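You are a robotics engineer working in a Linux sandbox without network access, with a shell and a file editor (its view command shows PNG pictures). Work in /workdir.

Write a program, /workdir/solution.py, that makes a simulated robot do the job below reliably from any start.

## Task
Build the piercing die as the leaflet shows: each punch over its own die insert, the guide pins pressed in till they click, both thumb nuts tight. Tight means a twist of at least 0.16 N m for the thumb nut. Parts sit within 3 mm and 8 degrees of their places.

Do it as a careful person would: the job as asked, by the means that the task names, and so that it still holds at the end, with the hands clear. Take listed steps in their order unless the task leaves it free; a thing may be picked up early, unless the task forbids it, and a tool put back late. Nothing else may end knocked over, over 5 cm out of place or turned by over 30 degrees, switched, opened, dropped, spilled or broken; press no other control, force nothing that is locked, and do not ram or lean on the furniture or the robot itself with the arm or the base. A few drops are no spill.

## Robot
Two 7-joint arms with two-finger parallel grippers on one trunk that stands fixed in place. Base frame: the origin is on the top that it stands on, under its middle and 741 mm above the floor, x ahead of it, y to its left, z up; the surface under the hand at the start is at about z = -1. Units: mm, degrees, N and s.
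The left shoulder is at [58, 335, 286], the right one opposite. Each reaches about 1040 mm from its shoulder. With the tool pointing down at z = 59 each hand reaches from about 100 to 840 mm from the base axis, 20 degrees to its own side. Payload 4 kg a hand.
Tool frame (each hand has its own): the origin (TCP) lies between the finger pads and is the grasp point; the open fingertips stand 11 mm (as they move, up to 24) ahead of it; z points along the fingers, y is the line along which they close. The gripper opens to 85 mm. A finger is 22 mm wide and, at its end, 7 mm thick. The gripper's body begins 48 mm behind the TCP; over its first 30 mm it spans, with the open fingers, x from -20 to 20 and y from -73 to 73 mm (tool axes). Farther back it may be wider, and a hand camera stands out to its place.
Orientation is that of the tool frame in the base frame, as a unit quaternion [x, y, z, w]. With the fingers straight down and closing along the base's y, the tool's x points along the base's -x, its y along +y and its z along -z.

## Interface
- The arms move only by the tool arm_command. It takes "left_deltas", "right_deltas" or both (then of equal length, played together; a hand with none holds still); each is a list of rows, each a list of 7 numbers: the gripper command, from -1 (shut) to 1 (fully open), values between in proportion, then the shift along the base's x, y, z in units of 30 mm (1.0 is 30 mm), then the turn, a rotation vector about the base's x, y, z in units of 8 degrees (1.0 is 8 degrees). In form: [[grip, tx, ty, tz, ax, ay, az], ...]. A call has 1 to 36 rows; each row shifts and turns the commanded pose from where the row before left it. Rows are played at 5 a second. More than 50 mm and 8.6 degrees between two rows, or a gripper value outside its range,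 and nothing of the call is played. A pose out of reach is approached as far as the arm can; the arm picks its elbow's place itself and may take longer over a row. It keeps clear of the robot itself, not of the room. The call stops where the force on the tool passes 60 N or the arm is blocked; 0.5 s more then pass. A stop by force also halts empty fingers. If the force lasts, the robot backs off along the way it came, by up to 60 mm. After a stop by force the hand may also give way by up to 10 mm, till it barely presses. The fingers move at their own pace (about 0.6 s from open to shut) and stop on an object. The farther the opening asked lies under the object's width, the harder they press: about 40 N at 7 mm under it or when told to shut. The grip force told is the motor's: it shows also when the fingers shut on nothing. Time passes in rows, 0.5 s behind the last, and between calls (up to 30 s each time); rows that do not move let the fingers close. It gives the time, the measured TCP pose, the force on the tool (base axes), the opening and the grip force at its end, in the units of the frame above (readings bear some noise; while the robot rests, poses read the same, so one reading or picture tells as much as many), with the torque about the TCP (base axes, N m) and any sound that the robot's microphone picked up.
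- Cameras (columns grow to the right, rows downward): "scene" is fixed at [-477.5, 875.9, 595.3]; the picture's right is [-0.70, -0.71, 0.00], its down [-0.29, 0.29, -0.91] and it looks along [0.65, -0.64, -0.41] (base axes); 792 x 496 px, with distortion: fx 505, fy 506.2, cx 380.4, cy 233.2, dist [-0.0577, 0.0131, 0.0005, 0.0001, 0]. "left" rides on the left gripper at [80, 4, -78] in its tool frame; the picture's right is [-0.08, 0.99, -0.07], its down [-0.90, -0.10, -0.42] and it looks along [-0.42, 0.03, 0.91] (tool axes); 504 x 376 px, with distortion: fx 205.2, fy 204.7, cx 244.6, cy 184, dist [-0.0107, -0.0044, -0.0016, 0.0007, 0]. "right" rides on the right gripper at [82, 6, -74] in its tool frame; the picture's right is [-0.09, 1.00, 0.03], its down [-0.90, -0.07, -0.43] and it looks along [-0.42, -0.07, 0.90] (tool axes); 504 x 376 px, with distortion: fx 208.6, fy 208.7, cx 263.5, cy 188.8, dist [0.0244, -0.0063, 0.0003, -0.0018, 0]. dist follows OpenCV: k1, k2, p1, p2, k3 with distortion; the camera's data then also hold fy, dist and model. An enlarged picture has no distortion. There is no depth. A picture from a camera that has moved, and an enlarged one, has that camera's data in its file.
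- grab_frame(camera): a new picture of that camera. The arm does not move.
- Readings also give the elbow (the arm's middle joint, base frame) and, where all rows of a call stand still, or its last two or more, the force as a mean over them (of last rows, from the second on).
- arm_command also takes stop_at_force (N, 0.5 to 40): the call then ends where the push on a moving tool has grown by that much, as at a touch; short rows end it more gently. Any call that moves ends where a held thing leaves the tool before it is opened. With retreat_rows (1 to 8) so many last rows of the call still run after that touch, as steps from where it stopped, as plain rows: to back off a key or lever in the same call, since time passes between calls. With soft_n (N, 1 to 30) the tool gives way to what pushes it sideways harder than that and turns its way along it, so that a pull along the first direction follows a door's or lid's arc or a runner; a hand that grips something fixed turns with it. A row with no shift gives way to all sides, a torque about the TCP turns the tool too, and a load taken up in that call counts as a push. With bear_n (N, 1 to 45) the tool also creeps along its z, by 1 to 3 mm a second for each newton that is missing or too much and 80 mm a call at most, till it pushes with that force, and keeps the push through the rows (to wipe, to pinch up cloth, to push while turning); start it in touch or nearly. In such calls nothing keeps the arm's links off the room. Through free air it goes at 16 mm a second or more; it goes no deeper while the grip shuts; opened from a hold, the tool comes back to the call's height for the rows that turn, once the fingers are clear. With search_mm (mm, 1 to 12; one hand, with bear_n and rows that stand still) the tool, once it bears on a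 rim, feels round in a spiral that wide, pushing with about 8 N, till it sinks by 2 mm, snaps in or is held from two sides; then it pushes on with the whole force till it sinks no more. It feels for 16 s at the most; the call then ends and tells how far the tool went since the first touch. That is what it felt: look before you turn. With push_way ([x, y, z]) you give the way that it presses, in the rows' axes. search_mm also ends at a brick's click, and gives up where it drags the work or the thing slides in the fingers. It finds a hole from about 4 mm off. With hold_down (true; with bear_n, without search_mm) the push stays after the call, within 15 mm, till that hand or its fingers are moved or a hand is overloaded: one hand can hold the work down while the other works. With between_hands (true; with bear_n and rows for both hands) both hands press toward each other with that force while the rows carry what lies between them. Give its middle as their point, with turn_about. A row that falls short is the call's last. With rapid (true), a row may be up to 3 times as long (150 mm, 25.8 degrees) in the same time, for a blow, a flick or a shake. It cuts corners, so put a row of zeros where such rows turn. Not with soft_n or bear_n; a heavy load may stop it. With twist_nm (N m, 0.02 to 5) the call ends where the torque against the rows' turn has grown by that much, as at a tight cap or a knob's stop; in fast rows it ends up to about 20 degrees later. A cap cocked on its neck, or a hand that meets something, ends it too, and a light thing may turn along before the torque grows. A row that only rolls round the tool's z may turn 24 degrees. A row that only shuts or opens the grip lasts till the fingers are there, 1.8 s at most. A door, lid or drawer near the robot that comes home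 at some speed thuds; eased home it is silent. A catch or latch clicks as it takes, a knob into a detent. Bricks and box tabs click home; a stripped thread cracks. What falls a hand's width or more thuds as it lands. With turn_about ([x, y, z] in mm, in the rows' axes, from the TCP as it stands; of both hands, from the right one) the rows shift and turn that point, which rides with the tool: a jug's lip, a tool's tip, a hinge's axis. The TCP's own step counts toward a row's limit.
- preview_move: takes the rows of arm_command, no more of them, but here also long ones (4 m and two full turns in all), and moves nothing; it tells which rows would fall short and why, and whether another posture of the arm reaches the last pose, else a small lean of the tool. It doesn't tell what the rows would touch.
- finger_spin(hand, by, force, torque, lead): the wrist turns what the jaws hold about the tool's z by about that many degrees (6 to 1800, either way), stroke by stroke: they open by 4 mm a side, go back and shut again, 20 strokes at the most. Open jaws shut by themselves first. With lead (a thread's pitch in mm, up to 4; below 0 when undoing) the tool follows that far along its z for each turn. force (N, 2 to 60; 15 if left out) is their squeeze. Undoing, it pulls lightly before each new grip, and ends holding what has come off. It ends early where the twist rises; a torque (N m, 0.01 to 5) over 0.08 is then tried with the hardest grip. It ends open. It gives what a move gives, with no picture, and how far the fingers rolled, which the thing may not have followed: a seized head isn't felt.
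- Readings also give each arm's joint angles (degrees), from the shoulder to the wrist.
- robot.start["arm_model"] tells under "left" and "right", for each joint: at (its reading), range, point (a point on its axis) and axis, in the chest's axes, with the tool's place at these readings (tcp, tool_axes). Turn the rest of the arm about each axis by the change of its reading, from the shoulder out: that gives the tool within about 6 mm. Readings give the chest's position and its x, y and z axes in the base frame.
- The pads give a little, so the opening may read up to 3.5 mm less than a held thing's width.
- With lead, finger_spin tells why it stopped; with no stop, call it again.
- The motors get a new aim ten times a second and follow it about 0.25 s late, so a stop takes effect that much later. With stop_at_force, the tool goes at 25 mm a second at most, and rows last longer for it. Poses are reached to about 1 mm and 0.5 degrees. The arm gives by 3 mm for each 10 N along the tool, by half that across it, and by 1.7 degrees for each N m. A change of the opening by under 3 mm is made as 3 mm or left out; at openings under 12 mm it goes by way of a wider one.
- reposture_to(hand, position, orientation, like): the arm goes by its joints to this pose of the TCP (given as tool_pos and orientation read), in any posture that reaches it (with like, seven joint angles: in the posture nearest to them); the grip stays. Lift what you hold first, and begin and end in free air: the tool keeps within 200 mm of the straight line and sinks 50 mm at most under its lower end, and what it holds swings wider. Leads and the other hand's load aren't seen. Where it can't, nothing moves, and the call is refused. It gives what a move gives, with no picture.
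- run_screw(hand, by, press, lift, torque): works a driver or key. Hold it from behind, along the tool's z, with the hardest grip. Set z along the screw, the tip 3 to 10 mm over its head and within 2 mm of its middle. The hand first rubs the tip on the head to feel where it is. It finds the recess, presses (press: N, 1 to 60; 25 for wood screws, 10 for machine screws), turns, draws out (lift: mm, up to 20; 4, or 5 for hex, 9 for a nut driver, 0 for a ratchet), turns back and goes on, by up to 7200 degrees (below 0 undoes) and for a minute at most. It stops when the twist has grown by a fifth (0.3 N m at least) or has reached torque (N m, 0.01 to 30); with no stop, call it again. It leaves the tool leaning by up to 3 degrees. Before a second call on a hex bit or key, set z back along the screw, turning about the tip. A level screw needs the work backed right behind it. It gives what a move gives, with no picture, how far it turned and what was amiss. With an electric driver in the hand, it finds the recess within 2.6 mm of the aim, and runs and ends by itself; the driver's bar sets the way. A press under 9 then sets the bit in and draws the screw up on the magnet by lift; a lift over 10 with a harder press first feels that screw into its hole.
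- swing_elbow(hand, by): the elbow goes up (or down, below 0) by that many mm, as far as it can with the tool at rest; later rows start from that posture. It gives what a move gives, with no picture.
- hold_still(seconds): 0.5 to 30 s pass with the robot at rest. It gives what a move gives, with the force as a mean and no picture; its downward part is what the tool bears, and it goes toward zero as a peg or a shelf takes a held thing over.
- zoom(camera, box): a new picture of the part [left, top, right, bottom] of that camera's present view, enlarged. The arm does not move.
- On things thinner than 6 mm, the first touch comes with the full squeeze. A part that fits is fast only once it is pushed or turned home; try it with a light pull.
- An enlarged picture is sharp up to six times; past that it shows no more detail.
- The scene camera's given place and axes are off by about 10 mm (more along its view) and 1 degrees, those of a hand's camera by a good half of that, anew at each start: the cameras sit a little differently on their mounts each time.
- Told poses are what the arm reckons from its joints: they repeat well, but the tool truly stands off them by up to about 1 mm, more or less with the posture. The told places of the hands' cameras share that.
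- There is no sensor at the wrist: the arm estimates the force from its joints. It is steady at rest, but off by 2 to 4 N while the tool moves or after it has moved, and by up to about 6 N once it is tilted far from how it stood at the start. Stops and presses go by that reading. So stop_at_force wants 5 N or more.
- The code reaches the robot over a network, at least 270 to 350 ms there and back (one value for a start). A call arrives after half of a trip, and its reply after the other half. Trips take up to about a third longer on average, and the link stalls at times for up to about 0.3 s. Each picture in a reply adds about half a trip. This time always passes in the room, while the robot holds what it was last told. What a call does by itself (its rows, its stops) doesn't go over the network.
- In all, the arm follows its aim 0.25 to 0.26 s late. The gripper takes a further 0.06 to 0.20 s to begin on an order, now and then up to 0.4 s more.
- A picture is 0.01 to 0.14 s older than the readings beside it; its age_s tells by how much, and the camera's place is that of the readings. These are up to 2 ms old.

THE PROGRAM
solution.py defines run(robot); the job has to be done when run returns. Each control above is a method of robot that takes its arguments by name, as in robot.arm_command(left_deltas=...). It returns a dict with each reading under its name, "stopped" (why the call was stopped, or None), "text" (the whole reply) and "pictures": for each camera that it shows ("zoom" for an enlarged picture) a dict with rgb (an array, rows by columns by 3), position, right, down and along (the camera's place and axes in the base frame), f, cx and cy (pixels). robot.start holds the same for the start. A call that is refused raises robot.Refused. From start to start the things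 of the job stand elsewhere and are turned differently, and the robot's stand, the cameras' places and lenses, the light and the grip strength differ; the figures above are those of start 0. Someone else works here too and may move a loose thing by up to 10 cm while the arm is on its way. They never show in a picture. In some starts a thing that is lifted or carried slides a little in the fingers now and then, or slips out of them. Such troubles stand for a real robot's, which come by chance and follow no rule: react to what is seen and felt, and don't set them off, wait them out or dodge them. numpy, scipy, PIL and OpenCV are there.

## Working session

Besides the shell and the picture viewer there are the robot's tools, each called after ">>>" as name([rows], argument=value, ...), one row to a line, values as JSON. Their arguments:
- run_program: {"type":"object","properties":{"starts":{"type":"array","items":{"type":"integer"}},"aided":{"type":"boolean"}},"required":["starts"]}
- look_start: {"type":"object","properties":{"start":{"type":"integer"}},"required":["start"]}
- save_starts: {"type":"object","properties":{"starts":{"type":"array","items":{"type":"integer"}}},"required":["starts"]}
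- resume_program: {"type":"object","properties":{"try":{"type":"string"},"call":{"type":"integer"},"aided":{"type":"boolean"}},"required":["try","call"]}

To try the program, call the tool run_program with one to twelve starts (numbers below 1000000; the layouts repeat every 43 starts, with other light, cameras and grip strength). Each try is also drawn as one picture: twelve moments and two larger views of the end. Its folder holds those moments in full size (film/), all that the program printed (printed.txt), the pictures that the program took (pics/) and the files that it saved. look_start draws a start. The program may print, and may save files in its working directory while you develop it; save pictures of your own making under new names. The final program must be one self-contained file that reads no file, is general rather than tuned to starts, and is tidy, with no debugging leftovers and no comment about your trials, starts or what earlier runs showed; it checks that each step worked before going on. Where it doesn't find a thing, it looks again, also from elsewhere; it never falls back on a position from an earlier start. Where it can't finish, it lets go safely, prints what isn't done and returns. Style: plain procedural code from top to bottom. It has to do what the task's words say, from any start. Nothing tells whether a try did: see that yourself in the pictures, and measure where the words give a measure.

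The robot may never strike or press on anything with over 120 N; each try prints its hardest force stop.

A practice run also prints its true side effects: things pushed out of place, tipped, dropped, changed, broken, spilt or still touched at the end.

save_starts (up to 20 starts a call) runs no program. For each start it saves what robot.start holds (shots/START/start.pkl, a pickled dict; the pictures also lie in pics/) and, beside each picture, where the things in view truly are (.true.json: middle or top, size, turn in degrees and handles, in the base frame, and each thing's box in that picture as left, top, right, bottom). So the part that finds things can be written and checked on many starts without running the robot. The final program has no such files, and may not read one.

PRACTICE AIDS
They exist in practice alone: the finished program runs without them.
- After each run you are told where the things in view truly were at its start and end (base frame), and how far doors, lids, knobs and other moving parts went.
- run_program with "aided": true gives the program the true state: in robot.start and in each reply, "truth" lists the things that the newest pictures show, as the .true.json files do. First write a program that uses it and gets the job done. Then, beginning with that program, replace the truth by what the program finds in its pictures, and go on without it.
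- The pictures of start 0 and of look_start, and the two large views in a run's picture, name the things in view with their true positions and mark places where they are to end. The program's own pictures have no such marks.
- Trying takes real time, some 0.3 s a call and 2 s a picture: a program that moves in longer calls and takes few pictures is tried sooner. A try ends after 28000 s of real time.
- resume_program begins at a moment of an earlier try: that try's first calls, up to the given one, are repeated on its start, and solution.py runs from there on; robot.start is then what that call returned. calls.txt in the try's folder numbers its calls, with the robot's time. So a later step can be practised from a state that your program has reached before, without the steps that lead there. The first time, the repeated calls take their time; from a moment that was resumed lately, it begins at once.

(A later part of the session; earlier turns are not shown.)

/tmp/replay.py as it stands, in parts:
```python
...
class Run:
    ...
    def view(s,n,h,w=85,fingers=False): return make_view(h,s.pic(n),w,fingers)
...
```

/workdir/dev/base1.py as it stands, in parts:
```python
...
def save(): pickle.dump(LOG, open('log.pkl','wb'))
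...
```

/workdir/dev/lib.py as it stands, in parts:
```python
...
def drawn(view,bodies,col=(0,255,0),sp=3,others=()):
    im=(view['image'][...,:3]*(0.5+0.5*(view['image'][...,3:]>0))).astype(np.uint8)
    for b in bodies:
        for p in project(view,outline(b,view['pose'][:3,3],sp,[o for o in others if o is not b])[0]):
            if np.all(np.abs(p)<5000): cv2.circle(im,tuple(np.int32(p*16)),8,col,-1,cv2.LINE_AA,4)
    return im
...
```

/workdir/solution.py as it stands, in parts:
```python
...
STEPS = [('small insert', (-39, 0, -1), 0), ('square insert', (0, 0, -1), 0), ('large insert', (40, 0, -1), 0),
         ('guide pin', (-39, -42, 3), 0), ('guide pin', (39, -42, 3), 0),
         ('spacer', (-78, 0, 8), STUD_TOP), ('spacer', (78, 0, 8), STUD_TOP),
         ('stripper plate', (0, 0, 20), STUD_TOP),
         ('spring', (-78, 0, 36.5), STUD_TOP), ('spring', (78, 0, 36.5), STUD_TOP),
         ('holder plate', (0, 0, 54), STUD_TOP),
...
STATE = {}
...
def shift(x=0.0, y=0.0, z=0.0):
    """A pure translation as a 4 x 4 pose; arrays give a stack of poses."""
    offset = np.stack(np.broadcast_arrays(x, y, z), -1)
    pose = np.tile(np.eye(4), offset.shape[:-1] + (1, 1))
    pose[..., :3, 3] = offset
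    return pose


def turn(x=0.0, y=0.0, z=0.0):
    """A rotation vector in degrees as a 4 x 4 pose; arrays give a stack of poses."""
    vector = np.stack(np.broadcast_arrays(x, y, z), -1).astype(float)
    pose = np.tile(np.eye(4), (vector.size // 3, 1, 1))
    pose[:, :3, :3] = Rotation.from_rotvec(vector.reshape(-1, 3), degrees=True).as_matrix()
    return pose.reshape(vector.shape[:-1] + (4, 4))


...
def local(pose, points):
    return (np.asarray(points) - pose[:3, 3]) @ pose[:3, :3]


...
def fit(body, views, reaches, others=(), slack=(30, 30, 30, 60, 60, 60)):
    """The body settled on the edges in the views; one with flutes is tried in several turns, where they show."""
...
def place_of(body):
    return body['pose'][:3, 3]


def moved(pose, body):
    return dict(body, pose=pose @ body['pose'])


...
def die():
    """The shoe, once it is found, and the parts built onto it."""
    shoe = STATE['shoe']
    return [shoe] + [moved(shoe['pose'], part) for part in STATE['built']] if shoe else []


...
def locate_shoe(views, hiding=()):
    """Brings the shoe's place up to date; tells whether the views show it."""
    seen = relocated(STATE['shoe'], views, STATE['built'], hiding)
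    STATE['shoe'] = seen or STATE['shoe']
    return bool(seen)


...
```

View /tmp/p70.png

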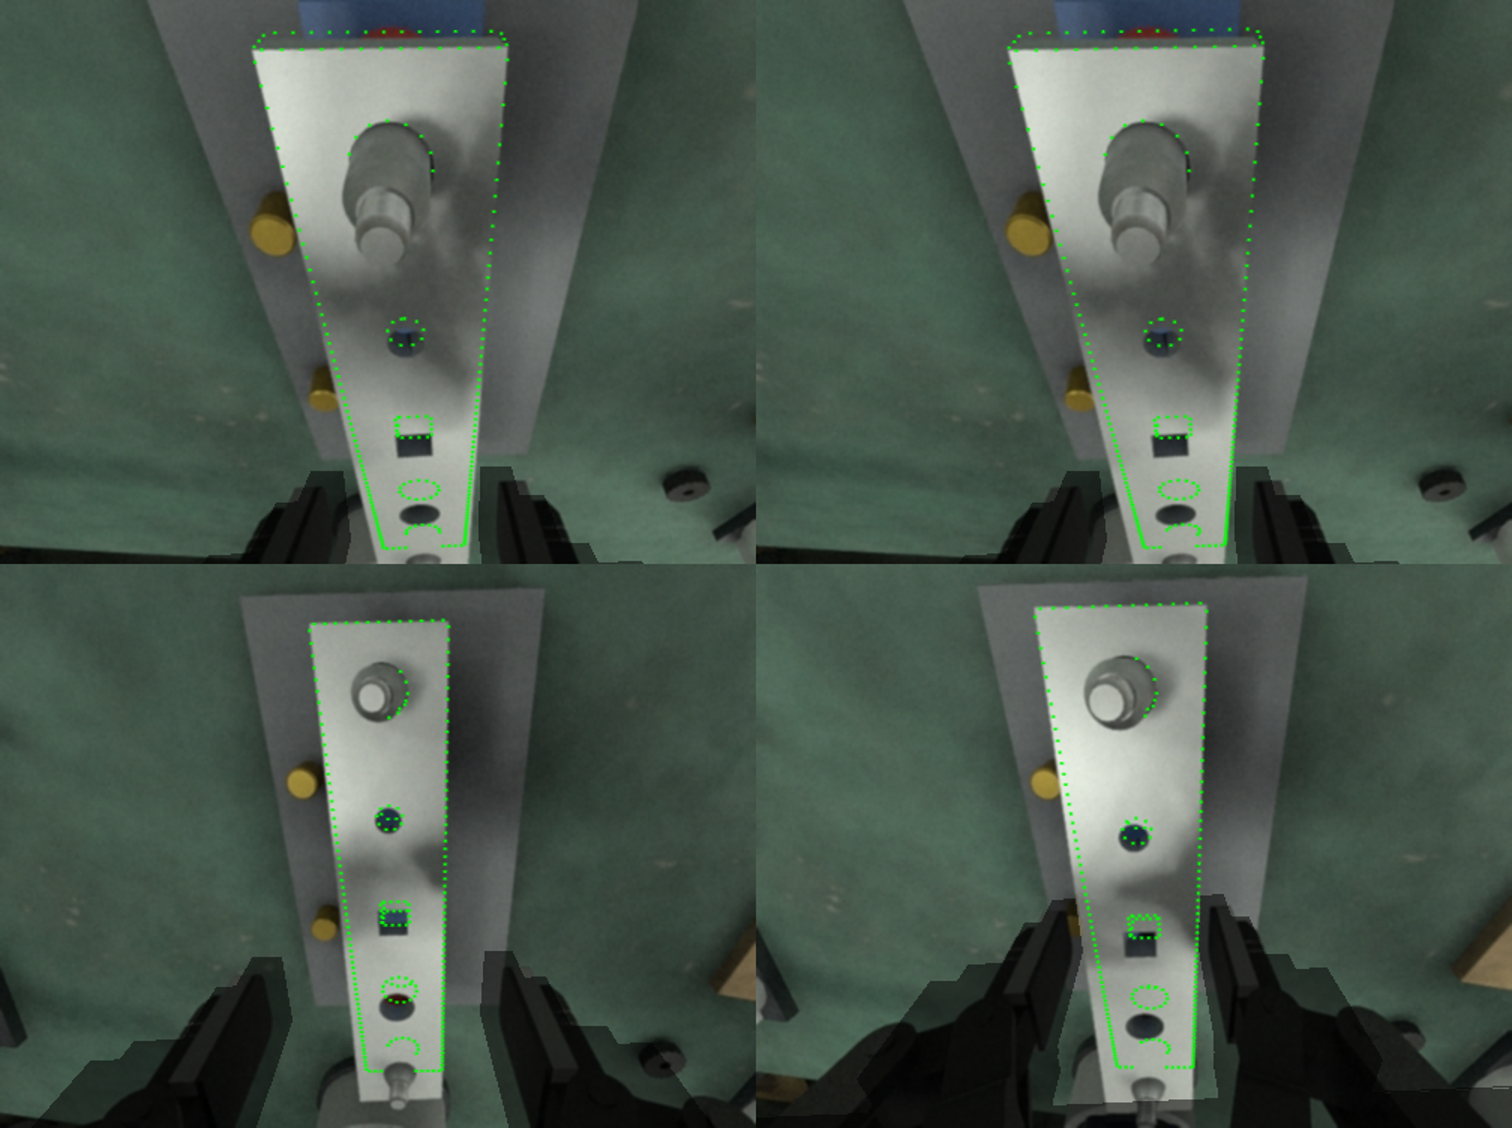

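```bash
cd /workdir && cat > /tmp/t70c.py <<'E'
exec(open('/tmp/replay.py').read())
r=Run(70); STATE.update(pickle.load(open('/tmp/s70.pkl','rb')))
built=[dict(kind=k,pose=shift(*p)) for k,p,_ in STEPS]
STATE['built']=built[:10]; step=STEPS[10]
def sh(b): return place_of(b),Rotation.from_matrix(b['pose'][:3,:3]).as_rotvec(degrees=True),round(b['match'],2),round(b['length'])
ims=[]
for n,h,w,z in ((1092,'right',29,119),(1095,'right',29,100),(1101,'right',38,60),(1102,'right',38,60),(1131,'right',60,60),(1134,'right',45,60),(1170,'left',60,56),(1173,'left',45,56),(1188,'left',38,54)):
    v=r.view(n,h,w)
    if n==1170: STATE['shoe']=moved(shift(-4,-6.4),STATE['shoe'])
    if n>1100: locate_shoe([v])
    S=STATE['shoe']['pose']; inv=np.linalg.inv(S)
    b=max((fit(dict(kind=step[0],pose=S@shift(0,0,z+dz)@turn(y=a)),[v],(4,3,2,1.5,1,.6,.4),die(),(3,3,6,4,6,2)) for a in (-8,-4,0,4) for dz in (-3,3)),key=lambda b:b['match'])
    T=inv@v['tool']
    print(n,*sh(moved(inv,b)),'tool',T[:3,3],T[:3,2],'plate in tool',local(v['tool'],place_of(b)))
    ims.append(drawn(v,[b],others=die()))
Image.fromarray(np.vstack([np.hstack(ims[i:i+3]) for i in (0,3,6)])).save('/tmp/p70.png')
E
timeout 550 python3 /tmp/t70c.py; sed -n '/^def play/,/^def set_grip/p' solution.py; grep -n "^def pierced_plate" -A14 solution.py; grep -n "'shoe'" solution.py | head -5
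```

```text
1092 [ -0.67   0.12 119.18] [-0.04  0.    0.06] 0.88 560 tool [ -7.96   0.06 133.48] [ 0.42  0.   -0.91] plate in tool [-0.53  0.02 16.04]
1095 [ -0.66  -0.3  100.41] [-0.1  -0.02  0.06] 0.89 560 tool [ -7.93  -0.35 114.7 ] [ 0.42  0.   -0.91] plate in tool [-0.52  0.01 16.03]
1101 [ 0.25  0.   64.06] [-3.   -3.82 -0.14] 0.9 712 tool [ -7.29  -0.   108.29] [ 0.42  0.   -0.91] plate in tool [11.85 -0.08 43.27]
1102 [ 0.33  0.05 64.  ] [-2.83 -3.8  -0.11] 0.91 640 tool [ -7.15   0.07 108.08] [ 0.42  0.   -0.91] plate in tool [11.86 -0.12 43.11]
1131 [-0.18  0.08 64.48] [-2.93 -3.73 -0.2 ] 0.89 723 tool [ -1.2    1.1  122.23] [ 0.07 -0.05 -1.  ] plate in tool [ 3.    1.71 57.66]
1134 [-0.12  0.03 64.11] [-2.86 -3.78 -0.2 ] 0.88 590 tool [-0.9   0.26 80.33] [ 0.07 -0.05 -1.  ] plate in tool [ 0.31  0.64 16.23]
1170 [-0.01 -0.04 54.9 ] [ 0.31  0.23 -0.21] 0.93 671 tool [ -0.37  -0.61 112.13] [-0.  0. -1.] plate in tool [-0.37  0.51 57.23]
1173 [-0.   -0.07 54.64] [ 0.27  0.17 -0.21] 0.94 629 tool [-0.37 -1.3  71.35] [-0.    0.01 -1.  ] plate in tool [-0.39  1.09 16.72]
1188 [ 0.32  0.4  54.67] [ 0.37  0.24 -0.07] 0.94 646 tool [  0.09  -0.31 112.66] [ 0. -0. -1.] plate in tool [-0.18  0.76 57.99]
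def play(hand, steps, **options):
    """Plays steps of six numbers (mm and degrees, base axes), keeps track of the commanded pose and gives the reply."""
    grip = float(np.clip(STATE['grip'][hand] / 42.5 - 1, -1, 1))
    rows = [[grip] + (np.asarray(step) / (30, 30, 30, 8, 8, 8)).tolist() for step in steps]
    for first in range(0, len(rows), 36):
        reply = call('arm_command', **{hand + '_deltas': rows[first:first + 36]}, **options)
        if reply['stopped'] or 'out of reach' in reply['text']:
            STATE['aim'][hand] = tool_pose(hand)
            return reply
    STATE['aim'][hand] = reduce(nudged, steps, STATE['aim'][hand])
    return reply


def follow(hand, poses, stride=40.0, rest=0, **options):
    """Takes the tool through the poses in straight lines, then rests for some rows."""
    steps = []
    for start, end in zip([STATE['aim'][hand], *poses], poses):
        step = step_between(start, end)
        count = int(max(np.linalg.norm(step[:3]) / stride, np.linalg.norm(step[3:]) / 8.4)) + 1
        steps += [step / count] * count
    return play(hand, steps + [np.zeros(6)] * rest, **options)


def feel(hand, goal, force, stride=2.0, tries=5):
    """Goes straight toward the goal until the tool is stopped twice at the same place."""
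    for attempt in range(tries):
        start, before = STATE['aim'][hand], tool_pose(hand)[:3, 3]
        step = step_between(start, goal)
        if "row's line" not in (follow(hand, [goal], stride, stop_at_force=force)['stopped'] or ''):
            break
        share = (tool_pose(hand) - start)[:3, 3] @ step[:3] / (step[:3] @ step[:3] + 1e-9)
        STATE['aim'][hand] = nudged(start, np.clip(share, 0, 1) * step)
        if attempt and np.linalg.norm(tool_pose(hand)[:3, 3] - before) < 1:
            break


def bear(hand, forces, **options):
    """Pushes straight down with one force after the other, or until something clicks, and eases off again."""
    clicks = STATE['clicks']
    for force in forces:
        reply = play(hand, [np.zeros(6)] * 6, bear_n=force, push_way=[0, 0, -1], **options)
        if reply['stopped'] or STATE['clicks'] > clicks:
            break
    give = ARM_GIVE * (1 + tool_pose(hand)[2, 2] ** 2) * max(0, reply[hand + '_ft_force'][2] - 2)
    play(hand, [np.r_[give * UP, 0, 0, 0]])
    STATE['aim'][hand] = tool_pose(hand)


def rise(hand, height):
    """Draws the tool up, slowly at first."""
    follow(hand, [over(STATE['aim'][hand], min(height, stage)) for stage in (3, 10, np.inf)], stride=15)
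    if np.abs(step_between(tool_pose(hand), STATE['aim'][hand])).max() > 1:
        STATE['aim'][hand] = tool_pose(hand)


def set_grip(hand, width):
148:def pierced_plate(colour, height):
149-    ends = (-height / 2, height / 2)
150-    holes = [rod(7.4, *ends, x) for x in (-78, 40, 78)] + [rod(4.4, *ends, -39), bar(5.4, 5.4, *ends)]
151-    return shape(colour, [bar(95, 19, *ends)], holes, fold=1)
152-
153-
154-SHAPES = {
155-    'shoe': shape('grey', [bar(110, 60, -22, 0)] + [rod(7, 0, 76, x) for x in (-78, 78)]
156-                  + [rod(3.8, 79, 88, x) for x in (-78, 78)],
157-                  [rod(11.4, -12, 0, -39), bar(12.5, 12.5, -12, 0), rod(15.4, -12, 0, 40),
158-                   rod(4.4, -12, 0, -39, -42), rod(4.4, -12, 0, 39, -42)], fold=1),
159-    'parts board': shape('wood', [bar(165, 120, -12, 0), bar(75, 18, 0, 30, -69.5, -70), bar(50, 18, 0, 12, 85.5, -70)],
160-                         [rod(4.7, 0, 30, -124.5, -70), bar(5.8, 5.8, 0, 30, -69.5, -70), rod(7.7, 0, 30, -14.5, -70),
161-                          rod(4.9, 0, 12, 60.5, -70), rod(4.9, 0, 12, 110.5, -70)], fold=1),
162-    'plate board': shape('wood', [bar(165, 120, -12, 0)] + [bar(105, 4, 0, 8, 20, y) for y in (-60, 60)], fold=1),
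155:    'shoe': shape('grey', [bar(110, 60, -22, 0)] + [rod(7, 0, 76, x) for x in (-78, 78)]
707:    shoe = STATE['shoe']
712:    return np.isfinite(first_hit(STATE['shoe'], place_of(body) + 150 * UP, -UP))
1183:    best_for = access(part, STATE['shoe']['pose'] @ shift(*place) @ shift(z=rises), 12 * rises / guided)
1459:            shoe = find_fixture('shoe', [view], (310, y, 20), (150, 200), range(0, 360, 5), (-18, 0, 18))
```

View /tmp/p70.png

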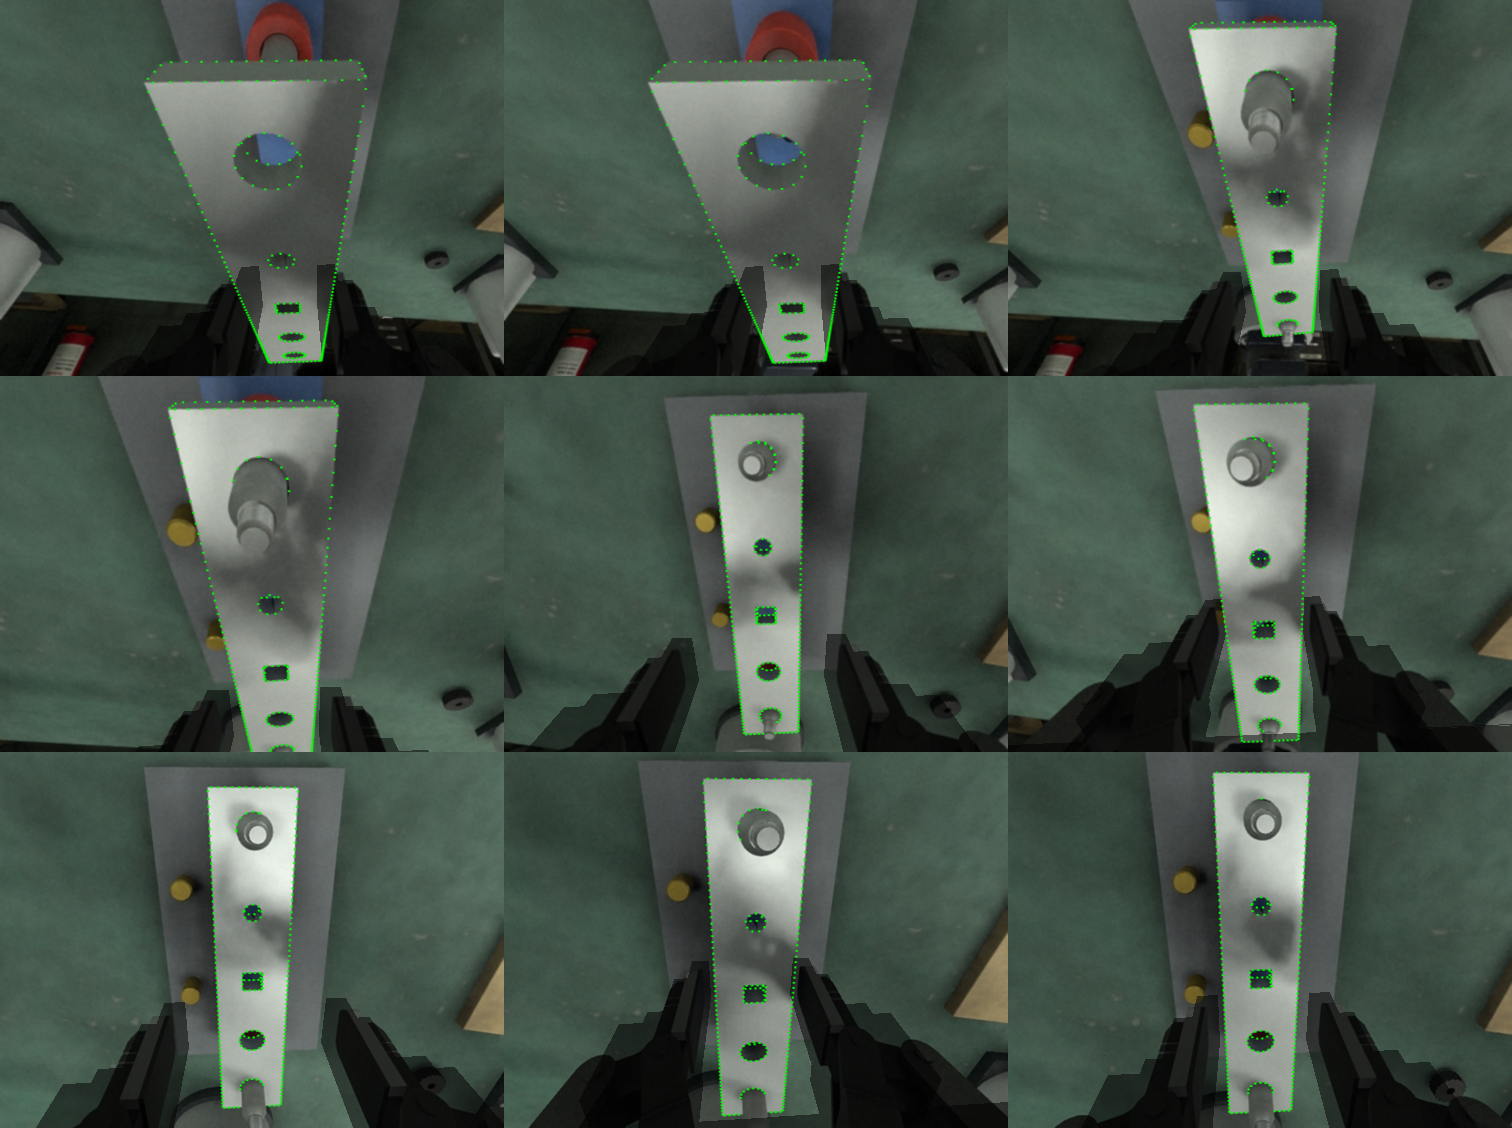

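```bash
cd /workdir && grep -n "^PRESS_FORCES\|^NUT_\|'clicks'\] +=" solution.py; for d in runs/047_start*; do cmp -s solution.py $d/solution.py && echo -n "same " ; done; echo; python3 - <<'E'
import glob,re
for d in sorted(glob.glob('runs/047_start*')):
    s=''.join({'zoom':'z','arm_command':'a','reposture_to':'R','finger_spin':'F'}[l.split()[3]] for l in open(d+'/calls.txt'))
    fits=re.findall(r'zzazza{4,}zz((?:a?R*a?za{8,}zz)*)',s)
    print(d[-2:],'press rounds for the two pins:',[f.count('zz') for f in fits[3:5]])
E
grep -n "open(\|pickle\|truth\|imwrite" solution.py; python3 -m pyflakes solution.py
```

```text
32:PRESS_FORCES = ((10, 16, 22, 28), (16, 26, 32, 38), (20, 32, 40, 45), (20, 32, 40, 45))
33:NUT_LEAD, NUT_SNUG, NUT_FIRM = 1.25, 0.25, 0.4
340:    STATE['clicks'] += 'snap' in str(reply.get('heard'))
same same same same same same same same same same 
66 press rounds for the two pins: [2, 1]
68 press rounds for the two pins: [1, 1]
70 press rounds for the two pins: [1, 1]
72 press rounds for the two pins: [1, 1]
74 press rounds for the two pins: [1, 1]
77 press rounds for the two pins: [1, 1]
79 press rounds for the two pins: [1, 1]
81 press rounds for the two pins: [1, 1]
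83 press rounds for the two pins: [1, 1]
85 press rounds for the two pins: [1, 1]
python3.13: No module named pyflakes
```

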